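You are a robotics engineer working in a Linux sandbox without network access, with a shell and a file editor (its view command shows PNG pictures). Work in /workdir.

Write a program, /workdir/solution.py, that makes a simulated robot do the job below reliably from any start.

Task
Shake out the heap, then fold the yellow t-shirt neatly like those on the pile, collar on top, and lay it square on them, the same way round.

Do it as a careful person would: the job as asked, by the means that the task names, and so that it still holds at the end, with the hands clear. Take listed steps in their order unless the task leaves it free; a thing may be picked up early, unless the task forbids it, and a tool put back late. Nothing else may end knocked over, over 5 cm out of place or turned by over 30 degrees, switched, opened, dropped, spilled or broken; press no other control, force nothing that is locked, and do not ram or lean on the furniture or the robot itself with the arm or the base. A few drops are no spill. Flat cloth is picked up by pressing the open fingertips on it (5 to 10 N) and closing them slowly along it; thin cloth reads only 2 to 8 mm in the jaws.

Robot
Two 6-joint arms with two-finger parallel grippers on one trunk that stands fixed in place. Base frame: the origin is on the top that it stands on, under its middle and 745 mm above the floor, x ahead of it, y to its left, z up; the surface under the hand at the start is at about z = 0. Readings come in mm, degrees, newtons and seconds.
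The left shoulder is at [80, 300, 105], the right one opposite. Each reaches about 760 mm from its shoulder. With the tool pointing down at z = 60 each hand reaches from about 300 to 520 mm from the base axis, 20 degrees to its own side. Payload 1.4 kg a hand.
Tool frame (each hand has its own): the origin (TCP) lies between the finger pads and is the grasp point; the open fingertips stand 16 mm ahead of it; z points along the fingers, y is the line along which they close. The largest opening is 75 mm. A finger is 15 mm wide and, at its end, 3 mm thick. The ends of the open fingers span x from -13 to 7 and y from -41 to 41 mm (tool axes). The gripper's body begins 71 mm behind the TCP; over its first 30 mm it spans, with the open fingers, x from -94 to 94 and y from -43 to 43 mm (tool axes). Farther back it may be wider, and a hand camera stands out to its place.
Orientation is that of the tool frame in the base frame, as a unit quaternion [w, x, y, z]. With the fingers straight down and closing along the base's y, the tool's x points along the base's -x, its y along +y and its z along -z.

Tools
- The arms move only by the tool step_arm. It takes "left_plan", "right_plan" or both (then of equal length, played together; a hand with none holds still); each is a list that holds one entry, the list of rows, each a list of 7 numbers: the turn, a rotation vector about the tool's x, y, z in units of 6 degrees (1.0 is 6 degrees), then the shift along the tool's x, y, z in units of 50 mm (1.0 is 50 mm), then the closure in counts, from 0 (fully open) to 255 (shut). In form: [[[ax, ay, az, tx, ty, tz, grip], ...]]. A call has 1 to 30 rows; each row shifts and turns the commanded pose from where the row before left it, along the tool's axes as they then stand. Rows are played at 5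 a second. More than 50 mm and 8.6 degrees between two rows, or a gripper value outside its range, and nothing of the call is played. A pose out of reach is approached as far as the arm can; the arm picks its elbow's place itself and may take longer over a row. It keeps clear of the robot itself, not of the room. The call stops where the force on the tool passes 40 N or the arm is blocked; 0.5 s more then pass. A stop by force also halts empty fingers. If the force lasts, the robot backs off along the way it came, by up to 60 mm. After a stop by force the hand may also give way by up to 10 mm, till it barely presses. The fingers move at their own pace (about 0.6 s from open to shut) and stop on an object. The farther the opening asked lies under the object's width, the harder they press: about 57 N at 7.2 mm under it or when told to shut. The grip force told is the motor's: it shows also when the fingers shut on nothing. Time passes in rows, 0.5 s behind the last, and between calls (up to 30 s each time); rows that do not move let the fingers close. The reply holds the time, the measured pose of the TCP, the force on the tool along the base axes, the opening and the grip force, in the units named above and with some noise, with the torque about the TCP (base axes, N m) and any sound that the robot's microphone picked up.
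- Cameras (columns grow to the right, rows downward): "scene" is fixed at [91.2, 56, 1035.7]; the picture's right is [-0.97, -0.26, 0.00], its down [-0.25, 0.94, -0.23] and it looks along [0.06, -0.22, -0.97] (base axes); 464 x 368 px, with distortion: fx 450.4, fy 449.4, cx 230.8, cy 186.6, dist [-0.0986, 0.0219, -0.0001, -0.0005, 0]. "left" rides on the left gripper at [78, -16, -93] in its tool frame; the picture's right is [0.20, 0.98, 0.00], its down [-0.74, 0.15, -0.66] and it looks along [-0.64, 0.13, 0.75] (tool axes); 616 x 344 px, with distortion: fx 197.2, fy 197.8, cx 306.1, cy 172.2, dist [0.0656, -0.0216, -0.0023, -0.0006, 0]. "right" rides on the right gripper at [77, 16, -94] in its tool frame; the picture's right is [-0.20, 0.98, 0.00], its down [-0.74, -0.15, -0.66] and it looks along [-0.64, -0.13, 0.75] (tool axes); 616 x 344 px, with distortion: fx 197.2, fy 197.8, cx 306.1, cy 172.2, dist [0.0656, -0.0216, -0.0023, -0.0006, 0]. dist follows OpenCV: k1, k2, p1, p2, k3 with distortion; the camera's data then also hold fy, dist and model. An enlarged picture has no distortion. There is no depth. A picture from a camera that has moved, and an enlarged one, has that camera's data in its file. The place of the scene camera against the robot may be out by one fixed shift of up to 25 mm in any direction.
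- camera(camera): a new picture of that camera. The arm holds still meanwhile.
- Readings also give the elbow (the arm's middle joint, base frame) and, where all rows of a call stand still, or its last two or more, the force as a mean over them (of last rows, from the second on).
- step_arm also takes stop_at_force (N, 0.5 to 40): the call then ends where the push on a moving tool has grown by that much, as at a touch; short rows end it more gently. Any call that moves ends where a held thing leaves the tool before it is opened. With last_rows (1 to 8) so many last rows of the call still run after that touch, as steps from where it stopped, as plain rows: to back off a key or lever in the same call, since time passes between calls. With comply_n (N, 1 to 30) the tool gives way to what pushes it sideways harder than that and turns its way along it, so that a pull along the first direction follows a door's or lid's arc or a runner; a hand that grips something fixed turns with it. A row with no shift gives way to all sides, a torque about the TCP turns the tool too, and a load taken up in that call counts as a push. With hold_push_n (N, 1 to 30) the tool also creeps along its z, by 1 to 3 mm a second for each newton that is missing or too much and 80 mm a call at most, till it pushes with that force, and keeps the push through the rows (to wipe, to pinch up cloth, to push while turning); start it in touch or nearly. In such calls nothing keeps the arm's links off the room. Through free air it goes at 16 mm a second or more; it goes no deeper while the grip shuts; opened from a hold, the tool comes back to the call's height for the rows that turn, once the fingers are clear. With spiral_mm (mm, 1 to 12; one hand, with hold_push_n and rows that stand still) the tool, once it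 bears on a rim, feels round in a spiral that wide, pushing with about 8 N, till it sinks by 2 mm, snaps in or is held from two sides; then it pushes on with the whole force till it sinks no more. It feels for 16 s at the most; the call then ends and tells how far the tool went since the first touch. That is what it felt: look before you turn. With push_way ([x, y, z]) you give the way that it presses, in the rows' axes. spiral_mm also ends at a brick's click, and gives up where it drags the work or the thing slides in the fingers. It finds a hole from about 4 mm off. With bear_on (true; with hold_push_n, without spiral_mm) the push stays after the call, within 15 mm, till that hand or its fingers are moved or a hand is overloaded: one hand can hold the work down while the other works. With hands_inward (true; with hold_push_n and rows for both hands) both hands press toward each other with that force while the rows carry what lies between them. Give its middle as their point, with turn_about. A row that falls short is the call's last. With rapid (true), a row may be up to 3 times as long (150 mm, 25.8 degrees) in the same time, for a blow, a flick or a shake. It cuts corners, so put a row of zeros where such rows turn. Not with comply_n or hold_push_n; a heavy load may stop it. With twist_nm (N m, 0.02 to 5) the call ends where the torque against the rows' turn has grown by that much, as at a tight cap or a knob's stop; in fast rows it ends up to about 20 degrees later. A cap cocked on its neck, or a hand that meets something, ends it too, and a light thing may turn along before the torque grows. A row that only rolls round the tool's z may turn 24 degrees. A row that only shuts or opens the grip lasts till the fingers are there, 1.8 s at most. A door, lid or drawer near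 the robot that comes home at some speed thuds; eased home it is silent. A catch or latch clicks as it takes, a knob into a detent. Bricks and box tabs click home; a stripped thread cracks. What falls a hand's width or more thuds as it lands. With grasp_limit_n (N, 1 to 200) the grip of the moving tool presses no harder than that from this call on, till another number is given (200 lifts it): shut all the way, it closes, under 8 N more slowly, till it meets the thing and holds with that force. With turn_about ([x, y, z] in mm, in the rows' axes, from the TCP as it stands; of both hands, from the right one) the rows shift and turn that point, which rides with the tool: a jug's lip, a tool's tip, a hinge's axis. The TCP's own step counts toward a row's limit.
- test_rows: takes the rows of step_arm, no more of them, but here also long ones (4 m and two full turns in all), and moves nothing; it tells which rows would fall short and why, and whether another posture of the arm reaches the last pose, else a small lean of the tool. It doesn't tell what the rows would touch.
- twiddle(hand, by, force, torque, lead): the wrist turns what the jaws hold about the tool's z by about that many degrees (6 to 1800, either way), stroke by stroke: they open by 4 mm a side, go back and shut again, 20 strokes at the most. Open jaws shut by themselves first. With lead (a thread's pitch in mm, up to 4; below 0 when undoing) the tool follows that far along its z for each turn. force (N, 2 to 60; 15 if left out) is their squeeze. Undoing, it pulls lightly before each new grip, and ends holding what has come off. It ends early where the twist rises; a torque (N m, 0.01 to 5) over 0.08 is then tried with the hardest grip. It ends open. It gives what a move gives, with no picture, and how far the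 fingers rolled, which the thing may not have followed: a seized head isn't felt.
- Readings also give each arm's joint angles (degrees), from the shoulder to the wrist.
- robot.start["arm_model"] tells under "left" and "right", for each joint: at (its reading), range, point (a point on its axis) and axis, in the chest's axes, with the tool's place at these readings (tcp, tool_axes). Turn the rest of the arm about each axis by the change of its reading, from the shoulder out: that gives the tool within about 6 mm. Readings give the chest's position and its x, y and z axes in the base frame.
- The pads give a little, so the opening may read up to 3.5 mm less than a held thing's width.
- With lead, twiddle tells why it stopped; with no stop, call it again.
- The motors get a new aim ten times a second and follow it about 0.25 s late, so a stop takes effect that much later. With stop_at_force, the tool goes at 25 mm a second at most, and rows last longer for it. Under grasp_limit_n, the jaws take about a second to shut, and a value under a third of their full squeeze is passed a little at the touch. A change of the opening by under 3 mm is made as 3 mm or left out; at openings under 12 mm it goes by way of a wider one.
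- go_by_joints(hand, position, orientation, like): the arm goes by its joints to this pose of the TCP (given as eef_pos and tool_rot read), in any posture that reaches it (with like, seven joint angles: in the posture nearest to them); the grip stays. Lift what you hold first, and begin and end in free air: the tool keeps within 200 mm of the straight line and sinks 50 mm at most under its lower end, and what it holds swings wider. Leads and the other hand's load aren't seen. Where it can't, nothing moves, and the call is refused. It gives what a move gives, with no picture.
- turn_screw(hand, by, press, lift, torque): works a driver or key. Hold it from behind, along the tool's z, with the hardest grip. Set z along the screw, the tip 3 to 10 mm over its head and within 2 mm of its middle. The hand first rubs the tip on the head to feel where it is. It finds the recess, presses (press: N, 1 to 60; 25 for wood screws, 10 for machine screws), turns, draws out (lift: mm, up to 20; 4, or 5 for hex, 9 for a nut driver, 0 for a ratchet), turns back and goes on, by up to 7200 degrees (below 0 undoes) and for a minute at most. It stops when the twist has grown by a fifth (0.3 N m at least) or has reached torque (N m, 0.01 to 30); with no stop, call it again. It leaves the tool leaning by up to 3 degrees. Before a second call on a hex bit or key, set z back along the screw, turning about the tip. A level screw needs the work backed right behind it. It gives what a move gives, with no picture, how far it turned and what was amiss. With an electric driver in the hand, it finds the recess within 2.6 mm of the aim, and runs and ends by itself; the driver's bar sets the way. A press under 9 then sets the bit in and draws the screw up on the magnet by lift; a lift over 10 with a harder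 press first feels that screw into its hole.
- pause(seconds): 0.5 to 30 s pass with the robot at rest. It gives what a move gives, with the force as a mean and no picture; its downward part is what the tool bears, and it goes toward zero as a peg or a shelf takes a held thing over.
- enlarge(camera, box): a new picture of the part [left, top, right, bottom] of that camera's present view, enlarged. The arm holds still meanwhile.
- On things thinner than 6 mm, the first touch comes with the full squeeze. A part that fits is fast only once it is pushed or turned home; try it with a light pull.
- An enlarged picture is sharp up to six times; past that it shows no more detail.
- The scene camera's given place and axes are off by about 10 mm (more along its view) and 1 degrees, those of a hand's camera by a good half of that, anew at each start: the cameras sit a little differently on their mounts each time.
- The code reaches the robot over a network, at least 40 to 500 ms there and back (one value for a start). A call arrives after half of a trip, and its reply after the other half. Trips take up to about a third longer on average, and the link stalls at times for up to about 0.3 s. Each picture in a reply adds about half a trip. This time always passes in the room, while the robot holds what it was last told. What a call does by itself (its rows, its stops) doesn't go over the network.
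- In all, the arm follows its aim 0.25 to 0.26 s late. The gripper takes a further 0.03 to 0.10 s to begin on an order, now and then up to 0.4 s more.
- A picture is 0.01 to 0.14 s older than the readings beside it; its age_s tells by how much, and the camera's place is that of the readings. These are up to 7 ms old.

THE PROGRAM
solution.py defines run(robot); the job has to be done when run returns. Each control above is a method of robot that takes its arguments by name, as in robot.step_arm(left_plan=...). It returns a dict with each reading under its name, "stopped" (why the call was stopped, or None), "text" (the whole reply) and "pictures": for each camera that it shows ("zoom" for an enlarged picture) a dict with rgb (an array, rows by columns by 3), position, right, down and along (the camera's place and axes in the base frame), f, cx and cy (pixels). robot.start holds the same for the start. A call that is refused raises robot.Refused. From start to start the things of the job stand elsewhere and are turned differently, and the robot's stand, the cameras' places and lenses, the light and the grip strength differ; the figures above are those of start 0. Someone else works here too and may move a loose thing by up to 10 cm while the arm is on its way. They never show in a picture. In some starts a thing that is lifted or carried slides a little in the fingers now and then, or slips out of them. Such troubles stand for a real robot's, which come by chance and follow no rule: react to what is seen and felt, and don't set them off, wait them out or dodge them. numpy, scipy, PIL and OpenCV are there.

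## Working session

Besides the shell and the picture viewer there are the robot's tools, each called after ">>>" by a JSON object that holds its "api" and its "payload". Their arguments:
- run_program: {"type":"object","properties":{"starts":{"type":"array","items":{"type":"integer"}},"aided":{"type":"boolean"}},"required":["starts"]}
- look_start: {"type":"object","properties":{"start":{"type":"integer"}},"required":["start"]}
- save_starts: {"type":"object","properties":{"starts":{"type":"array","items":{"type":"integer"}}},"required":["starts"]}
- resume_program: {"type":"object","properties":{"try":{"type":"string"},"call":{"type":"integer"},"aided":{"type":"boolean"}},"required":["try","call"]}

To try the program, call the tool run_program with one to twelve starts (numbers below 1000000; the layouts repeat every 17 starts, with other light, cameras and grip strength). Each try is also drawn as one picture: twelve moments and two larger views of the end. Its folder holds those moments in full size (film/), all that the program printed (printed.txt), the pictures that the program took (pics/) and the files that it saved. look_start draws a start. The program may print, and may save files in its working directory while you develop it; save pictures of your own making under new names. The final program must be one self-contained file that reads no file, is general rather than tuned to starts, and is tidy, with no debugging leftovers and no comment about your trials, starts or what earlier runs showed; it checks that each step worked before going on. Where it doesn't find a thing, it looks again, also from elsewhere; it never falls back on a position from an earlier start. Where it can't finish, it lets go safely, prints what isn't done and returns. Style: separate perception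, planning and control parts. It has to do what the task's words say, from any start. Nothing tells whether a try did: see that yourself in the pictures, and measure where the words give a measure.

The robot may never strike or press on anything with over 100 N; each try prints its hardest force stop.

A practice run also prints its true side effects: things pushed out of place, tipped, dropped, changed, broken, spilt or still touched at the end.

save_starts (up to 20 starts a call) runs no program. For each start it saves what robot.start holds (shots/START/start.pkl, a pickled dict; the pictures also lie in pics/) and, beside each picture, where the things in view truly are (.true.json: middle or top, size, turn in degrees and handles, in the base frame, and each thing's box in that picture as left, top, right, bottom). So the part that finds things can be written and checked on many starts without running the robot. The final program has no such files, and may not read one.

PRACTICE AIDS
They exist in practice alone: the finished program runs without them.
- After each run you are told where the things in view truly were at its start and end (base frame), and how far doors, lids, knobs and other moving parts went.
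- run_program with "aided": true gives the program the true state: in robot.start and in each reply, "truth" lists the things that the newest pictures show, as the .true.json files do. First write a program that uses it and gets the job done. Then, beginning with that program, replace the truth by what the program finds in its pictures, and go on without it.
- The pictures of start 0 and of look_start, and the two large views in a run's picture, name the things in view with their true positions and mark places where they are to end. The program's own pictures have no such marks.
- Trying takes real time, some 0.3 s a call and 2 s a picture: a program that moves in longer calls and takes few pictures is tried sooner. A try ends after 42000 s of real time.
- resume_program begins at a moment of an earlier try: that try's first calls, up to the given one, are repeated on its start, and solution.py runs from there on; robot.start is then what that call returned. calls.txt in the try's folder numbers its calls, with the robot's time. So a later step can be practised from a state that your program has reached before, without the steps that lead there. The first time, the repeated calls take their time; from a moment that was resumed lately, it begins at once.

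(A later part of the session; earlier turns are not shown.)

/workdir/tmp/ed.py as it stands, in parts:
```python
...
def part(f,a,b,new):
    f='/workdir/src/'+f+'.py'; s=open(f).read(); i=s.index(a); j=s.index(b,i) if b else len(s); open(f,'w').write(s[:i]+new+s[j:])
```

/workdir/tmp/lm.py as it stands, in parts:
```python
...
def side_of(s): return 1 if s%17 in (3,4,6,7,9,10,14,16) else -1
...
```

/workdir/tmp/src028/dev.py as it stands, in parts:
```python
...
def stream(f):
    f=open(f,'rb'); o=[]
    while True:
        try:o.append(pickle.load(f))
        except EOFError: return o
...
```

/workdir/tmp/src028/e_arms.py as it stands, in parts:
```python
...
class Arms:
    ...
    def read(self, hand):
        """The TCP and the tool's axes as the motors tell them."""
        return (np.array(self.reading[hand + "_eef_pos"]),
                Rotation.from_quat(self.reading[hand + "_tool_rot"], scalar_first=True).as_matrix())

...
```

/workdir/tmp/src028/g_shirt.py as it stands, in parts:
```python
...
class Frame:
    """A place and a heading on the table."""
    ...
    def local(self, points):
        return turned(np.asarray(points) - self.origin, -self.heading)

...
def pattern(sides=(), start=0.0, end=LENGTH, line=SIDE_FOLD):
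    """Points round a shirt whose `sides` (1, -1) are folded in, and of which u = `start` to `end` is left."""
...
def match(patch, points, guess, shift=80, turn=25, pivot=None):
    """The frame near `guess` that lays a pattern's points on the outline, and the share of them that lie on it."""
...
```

View /workdir/tmp/a.png

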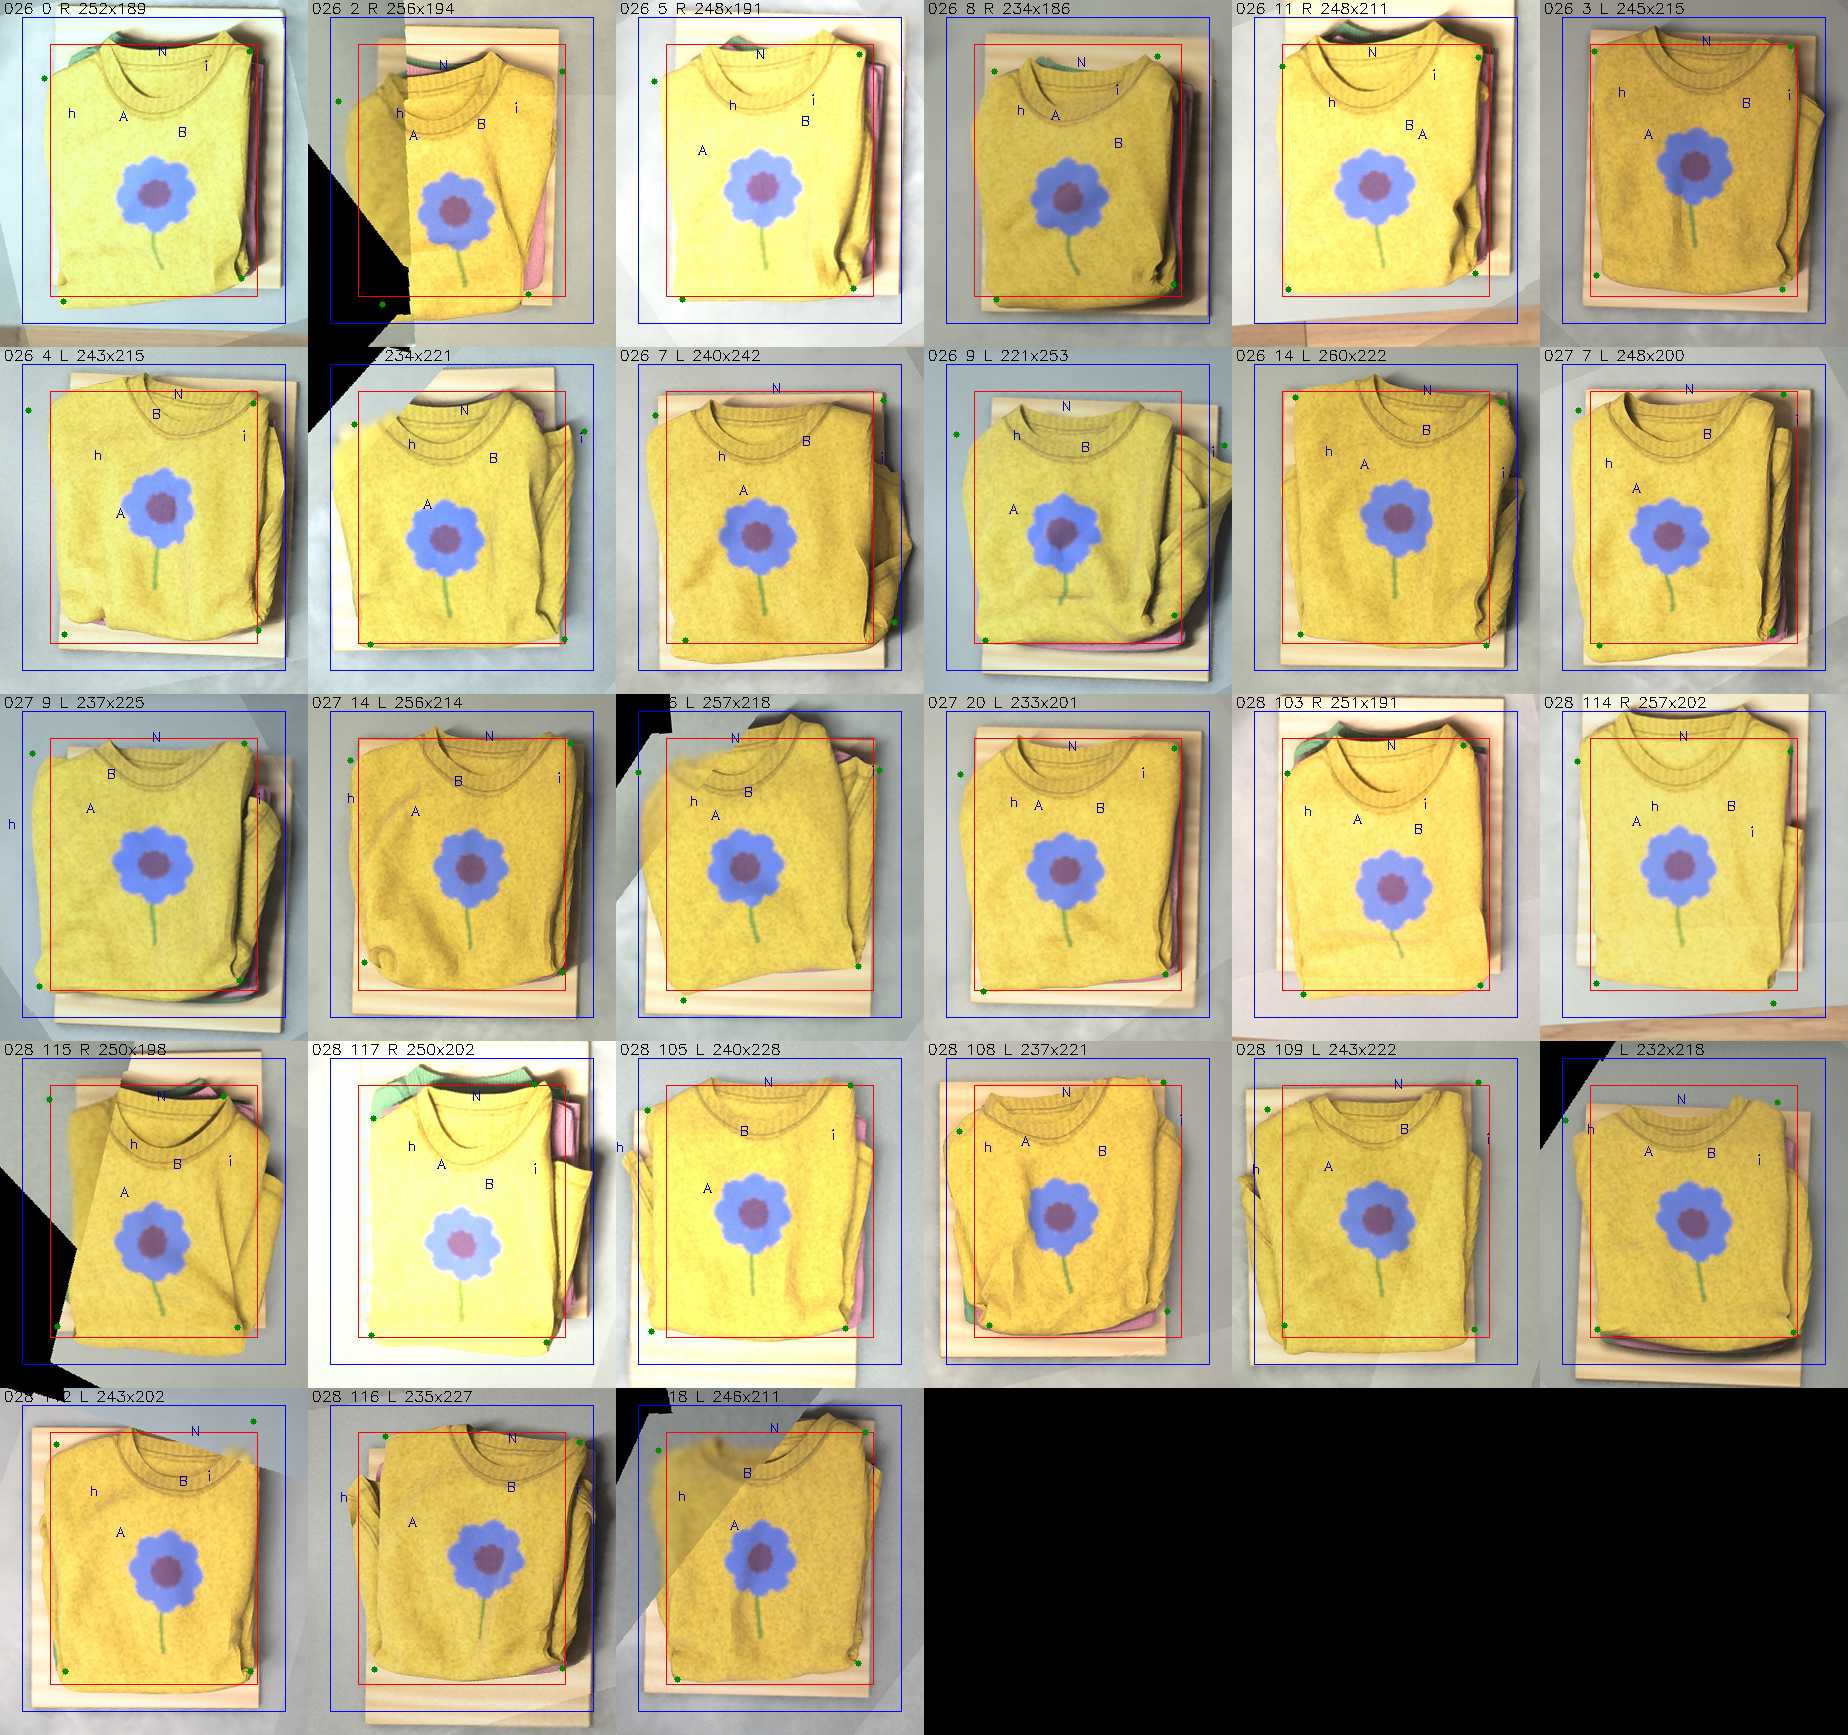

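```bash
cd /workdir/tmp; cat > k2.py <<'E'
# k2.py RUNS : hem corners (u,v) and cuffs in the shirt's frame at the strip, the packet and on the pile (v mirrored), with widths
import sys; from lm import *
def frame_of(line,shape):
    a,b=shape-shape.mean(0),line-line.mean(0); h=np.degrees(np.arctan2((a[:,0]*b[:,1]-a[:,1]*b[:,0]).sum(),(a*b).sum())); return Frame(line.mean(0),h,shape.mean(0))
S=pattern((1,-1))
for side in (-1,1):
 for run in sys.argv[1].split(','):
  for d in sorted(glob.glob(f'/workdir/runs/{run}_start*'),key=lambda r:int(r.split('start')[-1])):
    s=int(d.split('start')[-1])
    if side_of(s)!=side: continue
    M=stream(d+'/maps.pkl'); o=''
    for names,shape,us in ((('side','tuck'),S,(25,100,200,300,370)),(('half',),FOLDED,(240,300,360)),(('top',),PILED,(240,300,360))):
        R=[m for m in M if m[0][8:-4] in names and len(m[2])>1 and len(m[2][1])==len(shape)]
        if not R: o=''; break
        f,_,lines,truth=R[-1]; F=frame_of(lines[1],shape); y=[t for t in truth if 'yellow' in t['name']][0]; m=np.array([1,-1 if shape is PILED else 1])
        P=F.local(np.array(y['own_corners'])[:,:2])*m; O=F.local(lines[0])*m
        o+=' | '+' '.join('%4.0f,%4.0f'%tuple(p) for p in P[:2])+' W '+' '.join('%3.0f'%np.ptp(O[abs(O[:,0]-u)<4,1]) for u in us)+(' L%3.0f'%np.ptp(O[:,0]))
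    if o: print(run,str(s).rjust(3),o)
E
python k2.py 025,026,027,028
```

```text
025   0  |   27,  -5   15,  27 W 162 168 164 159 176 L418 |  395, -30  405,  26 W 164 168 186 L225 |  374, -52  392,  41 W 148 173 192 L256
025  15  |   23, -36   16,  18 W 143 164 175 169 170 L433 |  405, -54  410,  31 W 180 170 170 L229 |  400, -56  409,  44 W 174 173 183 L246
026   0  |   20, -34    7,  26 W 161 169 178 174 176 L437 |  377, -65  419,  34 W 185 178 177 L228 |  374, -74  416,  51 W 170 173 182 L252
026   2  |    6,  -5   11,  31 W 167 165 161 167 178 L432 |  399, -17  404,  46 W 163 174 177 L226 |  382, -50  389,  58 W 106 169 193 L256
026   5  |   35,  -3   26,  23 W 159 178 177 172 175 L435 |  400, -19  370,  23 W 176 178 178 L230 |  377, -35  381,  41 W 168 182 186 L248
026   8  |    6, -21    6,  12 W 169 174 176 167 179 L446 |  394, -21  390,  40 W 179 184 184 L233 |  380, -49  399,  41 W 173 171 183 L234
026  11  |    9, -27   14,  30 W 183 182 187 175 158 L425 |  411, -39  416,  47 W 190 187 181 L222 |  376, -46  401,  50 W 175 177 183 L248
028 103  |   16, -18   18,  13 W 166 174 177 172 173 L444 |  395, -29  407,  21 W 182 180 180 L232 |  368, -71  373,  39 W 181 180 182 L249
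028 114  |   19, -10   33,  15 W 164 175 175 174 177 L434 |  416, -23  406,  16 W 177 177 181 L222 |  360, -33  337,  58 W 175 191 183 L257
028 115  |    7, -19   12,  32 W 175 176 168 155 171 L439 |  397, -46  405,  14 W 172 169 177 L228 |  388, -26  370,  64 W 175 187 184 L254
028 117  |   13, -45   18,  29 W 176 178 172 162 165 L443 |  404, -55  399,  45 W 172 171 182 L227 |  383, -50  361,  64 W 165 186 201 L250
025   3  |   11, -20   10,  24 W 172 180 193 190 181 L443 |  374, -22  404,  14 W 199 197 196 L226 |  398, -91  391,  34 W 191 197 213 L232
025   4  |    9, -26    1,  55 W 169 174 177 173 171 L429 |  360, -44  383,  55 W 195 202 203 L230 |  370, -96  355,  87 W 190 232 233 L231
025   6  |   14, -12   20,  34 W 164 165 173 174 168 L440 |  401, -12  411,  70 W 185 177 172 L226 |  405, -61  388, 105 W 176 197 215 L241
025   7  |   18, -51   22,  68 W 182 179 181 179 178 L434 |  405, -47  415,  64 W 187 181 176 L219 |  391, -60  396, 127 W 182 200 220 L218
025   9  |   20,  -4    5,  50 W 161 176 178 172 166 L437 |  349, -53  400,  89 W 178 182 195 L228 |  381, -83  427,  66 W 175 190 194 L231
025  14  |    9, -22    8,  57 W 174 174 176 175 168 L441 |  395, -40  406,  75 W 185 194 193 L221 |  403, -64  409,  88 W 181 199 214 L246
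026   3  |   12, -44    9,  29 W 172 179 179 180 174 L441 |  386, -41  397,  61 W 187 195 189 L234 |  388, -67  386,  87 W 180 198 211 L245
026   4  |   20, -31   -2,  32 W 163 164 172 175 164 L440 |  359, -19  378,  57 W 185 192 185 L236 |  366, -60  386,  74 W 192 204 210 L242
026   6  |   29,  -6   11,  82 W 161 167 174 174 170 L446 |  382,  -9  416,  74 W 188 185 192 L228 |  388, -32  386, 126 W 191 204 219 L232
026   7  |   32,  10   15,  80 W 174 174 184 185 173 L439 |  381,  -7  398, 113 W 202 207 220 L234 |  392, -30  386, 118 W 200 227 230 L240
026   9  |   11, -11   22,  55 W 164 172 179 178 173 L435 |  387,   6  372,  85 W 192 202 194 L228 |  398, -58  386, 122 W 191 222 250 L222
026  14  |   14, -24   14,  77 W 181 182 179 176 172 L439 |  360, -22  380,  92 W 194 206 201 L243 |  378, -51  358, 111 W 207 212 207 L260
027   7  |   24,   2    4,  72 W 182 187 179 173 172 L447 |  374, -34  426,  72 W 191 200 194 L235 |  383, -67  420, 107 W 174 188 197 L246
027   9  |    8, -36    8,  67 W 193 186 183 183 183 L431 |  364, -66  388,  93 W 200 209 217 L227 |  360,-132  386,  95 W 191 207 225 L238
027  14  |   23, -13    7,  65 W 175 172 176 176 175 L435 |  398, -48  391,  35 W 190 186 204 L228 |  378,-100  397,  91 W 192 202 208 L256
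027  16  |   17,  -7   -2,  66 W 173 177 182 187 180 L434 |  381, -52  398,  65 W 196 201 196 L228 |  375, -69  401,  97 W 186 206 216 L255
027  20  |   14, -17    5,  24 W 169 173 172 179 188 L439 |  387, -36  408,  52 W 183 186 189 L227 |  374, -61  400,  60 W 177 183 196 L233
028 105  |   12, -23   -2,  44 W 187 187 185 177 174 L450 |  374, -45  398,  67 W 193 202 197 L237 |  378,-122  387,  74 W 186 208 228 L240
028 108  |   27, -25   18,  26 W 157 172 175 176 175 L436 |  394, -52  411,  32 W 176 191 188 L229 |  381, -69  400, 110 W 178 212 221 L234
028 109  |   23, -39   25,  72 W 171 188 181 176 170 L435 |  385, -66  399,  72 W 191 204 208 L234 |  378,-104  397, 110 W 182 206 219 L247
028 111  |    6, -51   19,  34 W 166 181 184 179 185 L441 |  374, -24  392,  65 W 192 197 204 L229 |  403, -98  376,  57 W 194 204 207 L232
028 112  |   33,  -1    3,  43 W 175 175 176 176 171 L445 |  360, -21  410,  44 W 185 185 178 L237 |  392, -48  403,  60 W 179 191 199 L244
028 116  |   24, -26   11,  52 W 164 171 172 168 165 L432 |  364, -32  390,  64 W 185 181 177 L223 |  373,-106  380, 109 W 186 205 225 L235
028 118  |   25, -16   -1,  38 W 177 180 180 182 175 L448 |  352, -44  412,  55 W 193 200 199 L231 |  379, -77  400,  99 W 177 185 204 L244
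```

```bash
cd /workdir/tmp; python fin.py 028 105,108,109,111,112,116,118,103,117 0.8
```

```text
(no output)
```

View /workdir/tmp/a.png

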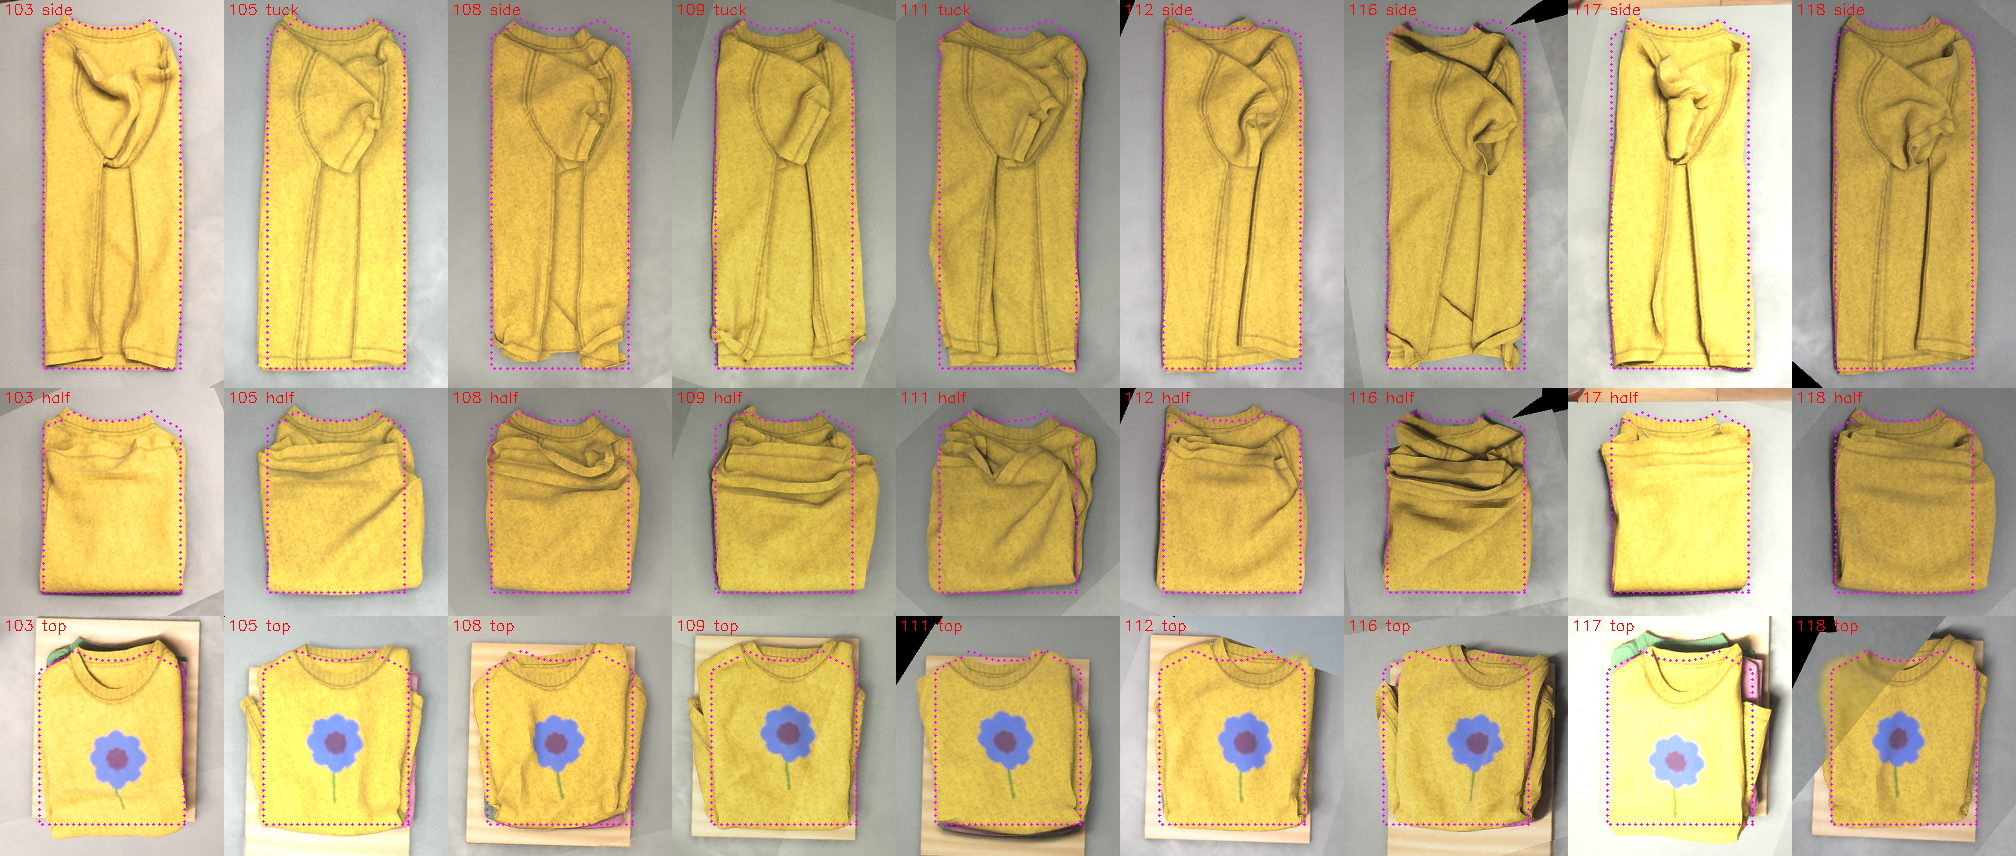

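```bash
cd /workdir/tmp
python maps.py 028_start105,028_start109,028_start111 sidehang,rehang,side,tuck 4 0.8 180 560 -300 290
```

```text
(no output)
```

View /workdir/tmp/a.png

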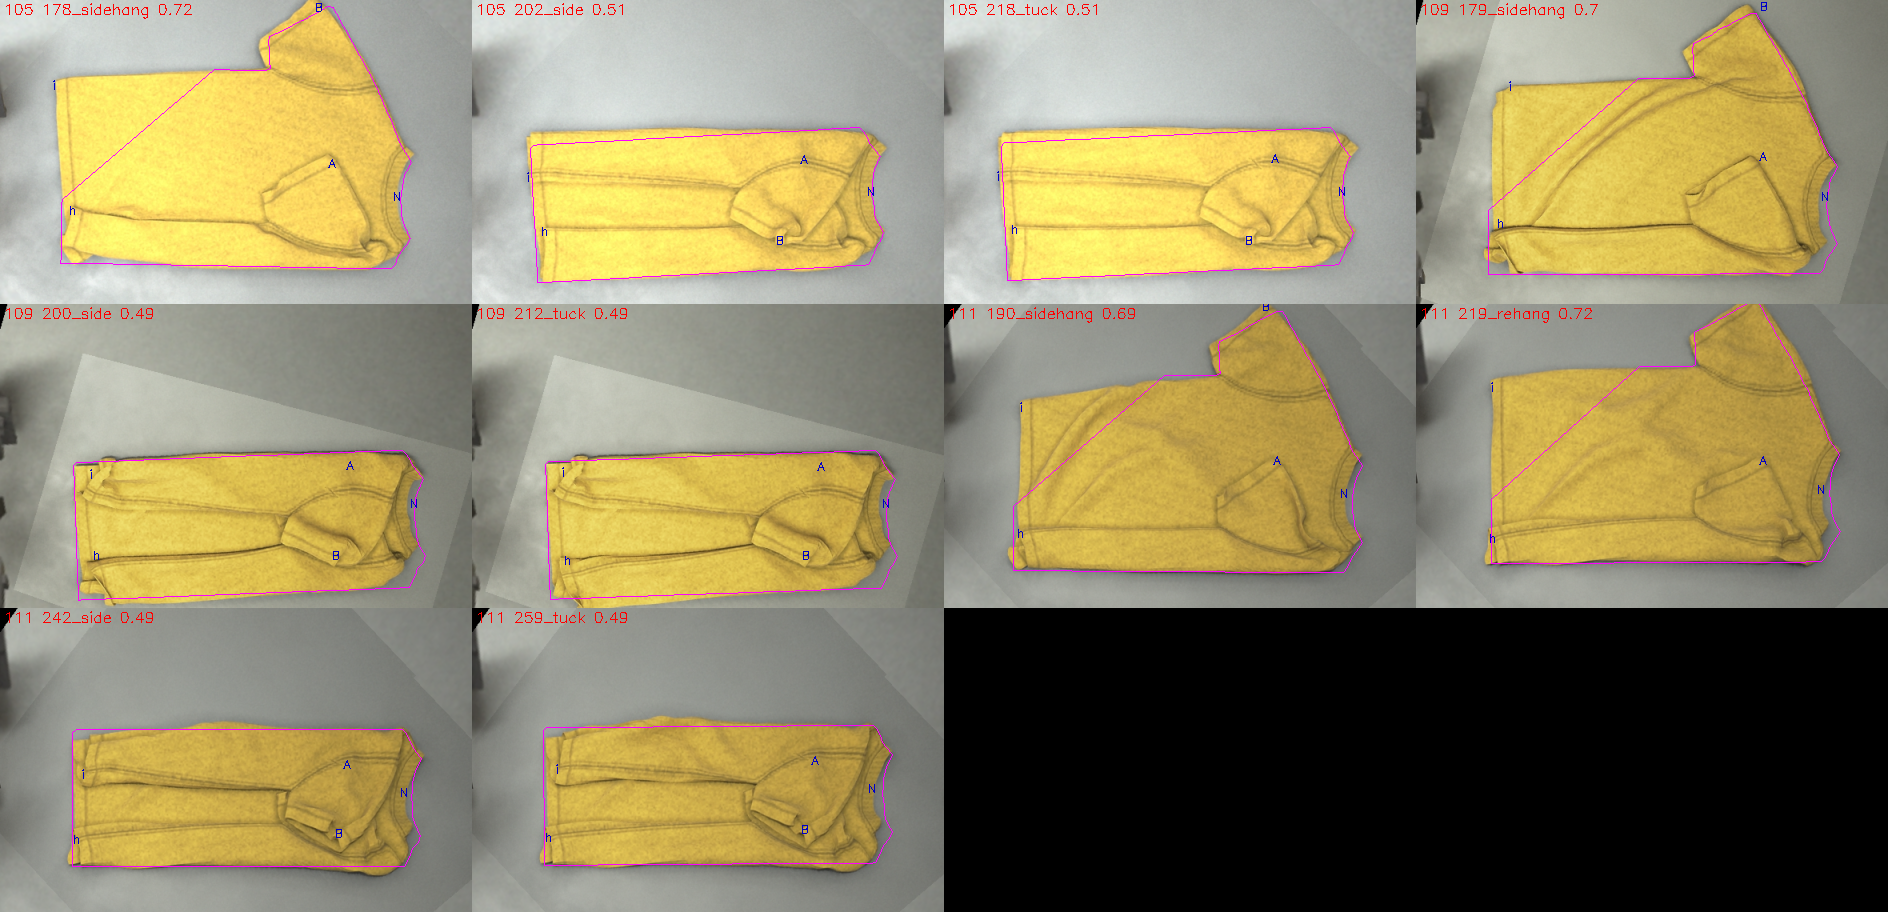

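```bash
cd /workdir/tmp; for s in 105 109; do a=$(grep -n '^# located sidehang' ../runs/028_start$s/log.txt | head -1 | cut -d: -f1); b=$(grep -n '^# located side ' ../runs/028_start$s/log.txt | head -1 | cut -d: -f1); sed -n "$a,${b}p" ../runs/028_start$s/log.txt | grep -v enlarge | sed 's/real=[0-9]* //; s/t=None //' | cut -c1-260; done
```

```text
# located sidehang [317.2 212.3] -91.0 0.95 110133.0
179 step_arm t=275.1 right_plan=8 left_plan=8 rapid=True | l [452.6, 206.0, 82.9] F=[0, 0, 0] gap=35.7 | r [544.3, -117.4, 84.4] F=[-4, -2, -2] gap=47.1
180 camera camera=scene TRUE own=[[297, 199, 7], [453, 219, 2], [551, -108, 5], [356, -126, 10]] neck=[314, -205, 2] open=0.72 top=30.0
# take {'left': array([441.2, 198. ,  16.2, -91. ,  -8.1,  -3.9]), 'right': array([ 531.4, -108.8,   16. ,   53. ,   15.3,   33.6])} {'right': array([ 252.7, -106. ,   26.9,  134. ,   43.9,    3.5]), 'left': array([343.1, 199.7,  24. , -91. ,  47.9,  -4.9])}
181 step_arm t=277.7 right_plan=4 left_plan=4 | l [453.0, 204.8, 17.9] F=[-3, 1, 0] gap=35.7 | r [545.1, -118.7, 18.5] F=[0, 1, 2] gap=47.1
182 step_arm t=278.7 right_plan=1 left_plan=1 | l [453.3, 205.3, 15.4] F=[-2, 1, 4] gap=35.7 | r [547.7, -117.3, 17.0] F=[-1, 0, 5] gap=47.1
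183 step_arm t=279.7 right_plan=1 left_plan=1 | l [453.0, 205.8, 14.8] F=[2, -2, 12] gap=35.7 | r [550.0, -115.0, 16.3] F=[-1, 0, 8] gap=47.1
184 step_arm t=280.8 right_plan=1 | r [550.9, -114.2, 15.9] F=[-3, -1, 10] gap=47.1
185 step_arm t=281.9 right_plan=2 left_plan=2 | l [447.9, 206.7, 14.8] F=[0, -1, 8] gap=21.7 | r [547.1, -107.2, 15.8] F=[-1, -2, 10] gap=29.3
# mid right 2.3 9.7 short 7.4 [-0.8 -2.2  9.7] 29.3
# mid left -0.5 5.0 short 5.5 [-0.3 -1.   8.5] 21.7
186 step_arm t=288.3 right_plan=4 left_plan=4 | l [441.9, 207.2, 15.3] F=[3, -1, 12] gap=4.2 | r [542.0, -100.2, 15.9] F=[1, -2, 10] gap=2.7
# pinched right Scoop 38 lag 9.3 gap 2.7 [14.3  3.6 -1.7]
# pinched left Scoop 35 lag 4.8 gap 4.2 [ 4.9  7.6 -3.7]
187 camera camera=left TRUE own=[[294, 200, 6], [442, 219, 9], [547, -93, 5], [365, -122, 10]] neck=[326, -203, 2] open=0.72 top=29.0
188 camera camera=right TRUE own=[[294, 200, 6], [442, 219, 9], [547, -93, 5], [365, -122, 10]] neck=[326, -203, 2] open=0.72 top=29.0
189 step_arm t=292.6 right_plan=12 left_plan=12 rapid=True | l [341.7, 203.1, 22.7] F=[2, 0, -1] gap=2.3 | r [252.8, -100.8, 29.3] F=[0, 0, 1] gap=2.7
190 camera camera=right TRUE own=[[286, 201, 11], [344, 216, 21], [262, -100, 17], [361, -119, 14]] neck=[324, -203, 2] open=0.48 top=37.0
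191 camera camera=left TRUE own=[[286, 201, 11], [345, 216, 21], [262, -100, 17], [361, -119, 14]] neck=[324, -203, 2] open=0.48 top=37.0
192 camera camera=scene TRUE own=[[286, 201, 11], [345, 216, 21], [262, -100, 17], [361, -119, 14]] neck=[324, -203, 2] open=0.48 top=37.0
193 step_arm t=295.6 right_plan=3 left_plan=3 | l [327.3, 203.1, 42.4] F=[2, 0, -1] gap=50.2 | r [239.1, -117.3, 42.0] F=[1, 1, 0] gap=50.2
# opened 48 [2.7, 2.3]
194 camera camera=right TRUE own=[[271, 200, 11], [338, 217, 12], [259, -94, 23], [361, -125, 11]] neck=[321, -208, 2] open=0.51 top=37.0
195 camera camera=left TRUE own=[[271, 200, 11], [338, 217, 12], [259, -94, 23], [361, -125, 11]] neck=[321, -208, 2] open=0.51 top=37.0
196 step_arm t=297.9 right_plan=3 left_plan=3 | l [308.2, 203.1, 87.4] F=[0, 0, -2] gap=50.2 | r [224.0, -138.2, 85.7] F=[0, 0, -1] gap=50.2
197 step_arm t=300.7 left_plan=10 right_plan=10 rapid=True | l [446.7, 316.5, 119.0] F=[1, 0, 1] gap=50.2 | r [446.0, -306.6, 127.0] F=[1, 0, 2] gap=50.2
198 camera camera=scene TRUE own=[[271, 200, 11], [338, 217, 12], [259, -94, 23], [361, -125, 11]] neck=[321, -208, 2] open=0.51 top=37.0
# located side [292.4 212.4] -86.9 0.8 77554.0
# located sidehang [303.4 199.3] -90.0 0.85 107299.0
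180 step_arm t=216.0 right_plan=10 left_plan=10 rapid=True | l [456.0, 150.6, 78.4] F=[-4, 2, -1] gap=34.8 | r [543.5, -147.1, 82.8] F=[-1, 0, -1] gap=43.1
181 camera camera=scene TRUE own=[[281, 185, 23], [452, 169, 4], [552, -144, 11], [364, -144, 11]] neck=[314, -221, 2] open=0.7 top=35.0
# take {'left': array([430.4, 166.4,  16.2, -90. ,  -8. ,   4. ]), 'right': array([ 520.1, -122.8,   16. ,   63. ,    9.2,   35.7])} {'right': array([ 247.9, -124.5,   24.5,  117. ,   51.8,    4. ]), 'left': array([326.8, 166.5,  24. , -90. ,  48. ,   4. ])}
182 step_arm t=217.9 right_plan=4 left_plan=4 | l [457.1, 149.3, 16.9] F=[-1, 0, 6] gap=34.8 | r [544.6, -146.1, 18.9] F=[0, 0, 3] gap=43.1
183 step_arm t=218.7 right_plan=1 left_plan=1 | l [457.3, 149.9, 16.3] F=[1, -2, 10] gap=34.8 | r [546.0, -143.7, 17.9] F=[0, -1, 7] gap=43.1
184 step_arm t=219.4 right_plan=1 | r [546.8, -142.7, 17.4] F=[-1, -1, 8] gap=43.2
185 step_arm t=220.4 right_plan=2 left_plan=2 | l [449.7, 151.1, 15.5] F=[2, -1, 4] gap=21.7 | r [543.1, -137.2, 17.1] F=[-2, -1, 6] gap=26.0
# mid right -0.1 7.1 short 7.2 [-1.8 -1.4  5.6] 26.0
# mid left -0.5 2.4 short 2.9 [ 1.6 -0.6  4. ] 21.7
186 step_arm t=222.0 right_plan=4 left_plan=4 | l [443.2, 151.4, 15.4] F=[3, -2, 8] gap=2.0 | r [537.6, -132.5, 17.6] F=[2, -1, 9] gap=2.2
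# pinched right Scoop 38 lag 7.1 gap 2.2 [10.2  4.4 -1.6]
# pinched left Scoop 35 lag 1.8 gap 2.0 [ 1.8  3.2 -1.6]
187 camera camera=left TRUE own=[[283, 184, 23], [444, 178, 1], [542, -125, 9], [371, -139, 11]] neck=[324, -218, 2] open=0.69 top=35.0
188 camera camera=right TRUE own=[[283, 184, 23], [444, 178, 1], [542, -125, 9], [371, -139, 11]] neck=[324, -218, 2] open=0.69 top=35.0
189 step_arm t=225.2 right_plan=12 left_plan=12 rapid=True | l [331.0, 147.8, 26.0] F=[1, -2, 0] gap=1.9 | r [252.9, -126.8, 27.2] F=[-1, 0, 2] gap=2.2
190 camera camera=right TRUE own=[[280, 184, 24], [358, 178, 14], [264, -125, 15], [368, -142, 11]] neck=[320, -219, 2] open=0.45 top=36.0
191 camera camera=left TRUE own=[[280, 184, 24], [357, 178, 13], [264, -125, 15], [368, -142, 11]] neck=[320, -219, 2] open=0.45 top=36.0
192 camera camera=scene TRUE own=[[281, 184, 23], [357, 178, 13], [264, -125, 15], [368, -142, 11]] neck=[320, -219, 2] open=0.45 top=36.0
193 step_arm t=226.8 right_plan=3 left_plan=3 | l [315.5, 149.0, 43.5] F=[1, -1, -2] gap=49.6 | r [240.2, -138.6, 45.3] F=[0, 0, -1] gap=50.0
# opened 48 [2.2, 1.9]
194 camera camera=right TRUE own=[[246, 170, 25], [347, 173, 23], [247, -128, 21], [358, -148, 8]] neck=[311, -227, 2] open=0.49 top=56.0
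195 camera camera=left TRUE own=[[246, 170, 25], [347, 173, 23], [247, -128, 21], [358, -148, 8]] neck=[311, -227, 2] open=0.49 top=56.0
196 step_arm t=228.2 right_plan=3 left_plan=3 | l [293.5, 149.1, 87.9] F=[0, -1, -2] gap=49.6 | r [223.8, -149.3, 85.4] F=[0, 0, -2] gap=50.0
197 step_arm t=230.5 left_plan=9 right_plan=9 rapid=True | l [456.4, 301.3, 138.3] F=[-1, 0, 1] gap=49.6 | r [447.0, -322.9, 127.7] F=[0, 1, 1] gap=50.0
198 camera camera=scene TRUE own=[[246, 170, 25], [347, 173, 23], [246, -129, 17], [358, -148, 8]] neck=[311, -227, 2] open=0.49 top=40.0
# located side [275.8 194.9] -87.8 0.93 73838.0
```

```bash
cd /workdir/tmp; cat > k3.py <<'E'
# k3.py RUNS STAGE: true hem corners / cuffs in the shirt frame before the pinch, after it, at the end of the carry, after opening, and at the next look
import sys,re; from lm import *
for side in (-1,1):
 for run in sys.argv[1].split(','):
  for d in sorted(glob.glob(f'/workdir/runs/{run}_start*'),key=lambda r:int(r.split('start')[-1])):
    s=int(d.split('start')[-1])
    if side_of(s)!=side: continue
    L=open(d+'/log.txt').read().split('\n'); loc=[k for k,l in enumerate(L) if l.startswith('# located')]
    want=[j for j,k in enumerate(loc) if L[k].split()[2]==sys.argv[2]]
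    if not want: continue
    j=want[int(sys.argv[3])] if len(want)>int(sys.argv[3])>=-len(want) else None
    if j is None: continue
    m=re.match(r'# located \w+ \[\s*(\S+)\s+(\S+)\s*\] (\S+)',L[loc[j-1]]); F=Frame(np.array([float(m[1]),float(m[2])]),float(m[3])); part=L[loc[j-1]:loc[j]]
    def tr(after):
        k=[i for i,l in enumerate(part) if l.startswith(after)]
        for l in part[k[-1] if k else 10**6:]:
            if 'TRUE own' in l: return F.local(np.array(eval(re.search(r'own=(\[\[.*?\]\])',l)[1]))[:,:2])
    k=[i for i,l in enumerate(part) if l.startswith('# opened')]
    if not k: continue
    T=[F.local(np.array(eval(re.search(r'own=(\[\[.*?\]\])',l)[1]))[:,:2]) if 'TRUE own' in l else None for l in part]
    A=[t for t in T if t is not None]; held=[t for t in T[:k[-1]] if t is not None][-1]
    st=[A[0],tr('# pinched'),held,tr('# opened'),A[-1]]; ax=int((sys.argv+[1])[4])
    print(run,str(s).rjust(3),' | '.join(n+' '+' '.join('%4.0f'%t[c,ax] for t in st) for c,n in enumerate('hiAB')))
E
python k3.py 026,028 side -1; echo; python k3.py 026,028 half -1
```

```text
026   0 h  -35  -16  -23  -29  -32 | i  129  139   31   28   28 | A  164  166  -11  -33  -39 | B   42   42   27   30   30
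026   2 h  -13   -4   -8   -8   -8 | i  149  161   34   28   28 | A  240  230  -41  -44  -45 | B   54   65   26   31   31
026   5 h   -3    7   -4  -15  -15 | i  145  156   23   11   11 | A  238  223  -21  -32  -54 | B   43   51   36   40   40
026   8 h  -28  -12  -16  -29  -29 | i  148  148   12    4    4 | A  152  152  -14  -12  -13 | B   35   36   32   33   29
026  11 h  -22  -14  -21  -29  -38 | i  147  158   29    6    3 | A  129  126   44   45   45 | B   37   38   32   33   34
028 103 h  -38  -11  -14  -13  -10 | i  151  154   24   22   22 | A  174  166  -15  -18  -29 | B   30   31   27   27   28
028 114 h  -16   -4  -10  -11  -10 | i  147  160   24   14   14 | A  233  229  -25  -48  -49 | B   53   62   38   41   41
028 115 h  -16  -13  -16  -16  -16 | i  147  154   41   34   35 | A  172  176  -36  -40  -40 | B   33   44   17   20   20
028 117 h  -51  -39  -39  -40  -40 | i  143  153   43   34   34 | A  151  140  -30  -36  -36 | B   18   21    7   10   10
026   3 h  -40  -36  -40  -63  -63 | i  139  129   34   13   10 | A  242  236  -58  -68  -68 | B   31   43   28   17   18
026   4 h  -28  -24  -25  -24  -24 | i   39   40   41   40   40 | A  229  209  -47  -55  -55 | B   39   47   43   44   44
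026   6 h    1    2   -5  -13  -13 | i   93   94   81   74   74 | A  231  222  -51  -64  -64 | B   36   46   46   43   43
026   7 h   22   25   20   10   10 | i   83   84   80   81   81 | A  251  236  -44  -56  -57 | B   49   57   57   44   43
026   9 h   -0    3   -2   -8   -8 | i   58   60   59   59   59 | A  243  231  -36  -51  -51 | B   46   55   51   49   49
026  10 h   -3    2   -4  -12  -12 | i  157  146   38   18   18 | A  207  197   -2  -15  -15 | B   54   55   55   41   42
026  14 h   -8   -7  -14  -30  -30 | i   83   91   68   69   69 | A  237  227  -55  -66  -66 | B   52   65   51   49   49
028 105 h  -20  -23  -31  -46  -46 | i  136  125   28   21   21 | A  239  235  -50  -53  -53 | B   45   54   50   50   50
028 106 h -148 -159  -35  -31  -31 | i   25   13   14   14   14 | A   -5   -7    9    8    8 | B -136 -137  -36  -35  -24
028 108 h  -28  -28  -30  -40  -40 | i  135  126   27   11   11 | A  236  215  -54  -71  -71 | B   33   41   38   30   30
028 109 h  -22  -20  -22  -57  -57 | i  149  141   54   44   44 | A  249  239  -39  -56  -57 | B   61   68   65   55   55
028 111 h  -55  -51  -51  -51  -51 | i  134  129   35   30   30 | A  246  228  -39  -44  -45 | B   41   44   39   41   41
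028 112 h    3    5    3  -24  -24 | i  147  142   41   21   19 | A  242  239  -43  -49  -49 | B   27   34   13    8    8
028 116 h  -28  -28  -31  -36  -36 | i  118  120   51   42   42 | A  247  240  -72  -86  -86 | B   27   38   30   30   30
028 118 h  -11  -10  -13  -23  -23 | i  131  129   37   31   31 | A  235  234  -47  -54  -54 | B   33   41   40   32   32

026   0 h  -34  -36  -60  -59  -59 | i   26   32   45   40   40 | A  -41  -37  -32  -32  -32 | B   28   33   39   39   39
026   2 h   -5   -3  -11  -13  -13 | i   31   36   42   53   50 | A  -53  -53  -52  -52  -52 | B   23   23   26   26   26
026   5 h   -4    7  -11  -10  -10 | i   23   17   24   29   30 | A  -58  -56  -58  -57  -57 | B   36   38   38   38   38
026   8 h  -19  -24  -16  -22  -21 | i   15   17   55   41   41 | A  -12   -9   -8   -8   -8 | B   30   33   37   36   36
026  11 h  -27  -38  -39  -34  -34 | i   30   37   49   52   52 | A   42   42   43   42   43 | B   31   31   32   32   32
028 103 h  -13    2  -23  -29  -29 | i    9   17   34   23   21 | A  -27  -27  -30  -31  -31 | B   30   30   30   30   30
028 114 h  -10  -14  -16  -16  -16 | i   15   11   21   20   21 | A  -57  -55  -55  -56  -55 | B   33   36   37   37   38
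028 115 h  -19  -32  -52  -48  -28 | i   32   39   27   20   32 | A  -50  -49  -46  -43  -37 | B   11   11   15   18   24
028 117 h  -45  -42  -52  -56  -58 | i   29   33   42   44   42 | A  -36  -39  -39  -38  -38 | B   10    9    9    9    9
026   3 h  -44  -47  -47  -55  -55 | i   29   44   51   48   47 | A  -64  -65  -62  -71  -71 | B   23   20   21   10    9
026   4 h  -31  -22  -16  -22  -22 | i   32   41   49   45   56 | A  -50  -49  -54  -55  -55 | B   52   52   54   52   52
026   6 h   -7    1    1    2    2 | i   73   54   42   50   87 | A  -59  -59  -59  -59  -59 | B   47   43   44   44   44
026   7 h   10   16   -8  -10  -10 | i   80   72   84   83  109 | A  -47  -45  -43  -43  -43 | B   55   54   54   54   54
026   9 h  -11    1   -4   -4   -4 | i   55   46   73   75   77 | A  -45  -46  -45  -47  -47 | B   56   53   55   53   53
026  14 h  -18   -7  -28  -37  -37 | i   78   62   61   65   77 | A  -63  -63  -60  -68  -68 | B   50   50   51   42   42
028 105 h  -23  -14  -36  -39  -39 | i   44   53   65   73   73 | A  -50  -49  -51  -52  -52 | B   51   50   51   51   51
028 106 h  -31  -29  -10   -7   -7 | i   15   18   36   40   39 | A    6    7    9    9    9 | B  -26  -25  -26  -26  -27
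028 108 h  -25  -22  -47  -52  -53 | i   26   39   27   31   31 | A  -58  -62  -60  -59  -59 | B   43   38   36   36   36
028 109 h  -39  -35  -49  -55  -55 | i   72   74   69   79   84 | A  -42  -44  -41  -41  -40 | B   68   67   67   67   67
028 111 h  -51  -46  -26  -27  -28 | i   34   37   55   61   61 | A  -44  -49  -50  -51  -51 | B   42   35   35   35   35
028 112 h    3   15  -24  -26  -27 | i   33   35   41   38   40 | A  -34  -34  -33  -39  -39 | B   24   24   24   18   18
028 116 h  -26  -22  -34  -40  -40 | i   52   52   63   57   56 | A  -83  -85  -80  -84  -84 | B   33   29   29   26   26
028 118 h  -16  -11  -36  -36  -36 | i   38   49   60   65   64 | A  -49  -50  -49  -49  -49 | B   36   35   36   36   36
```

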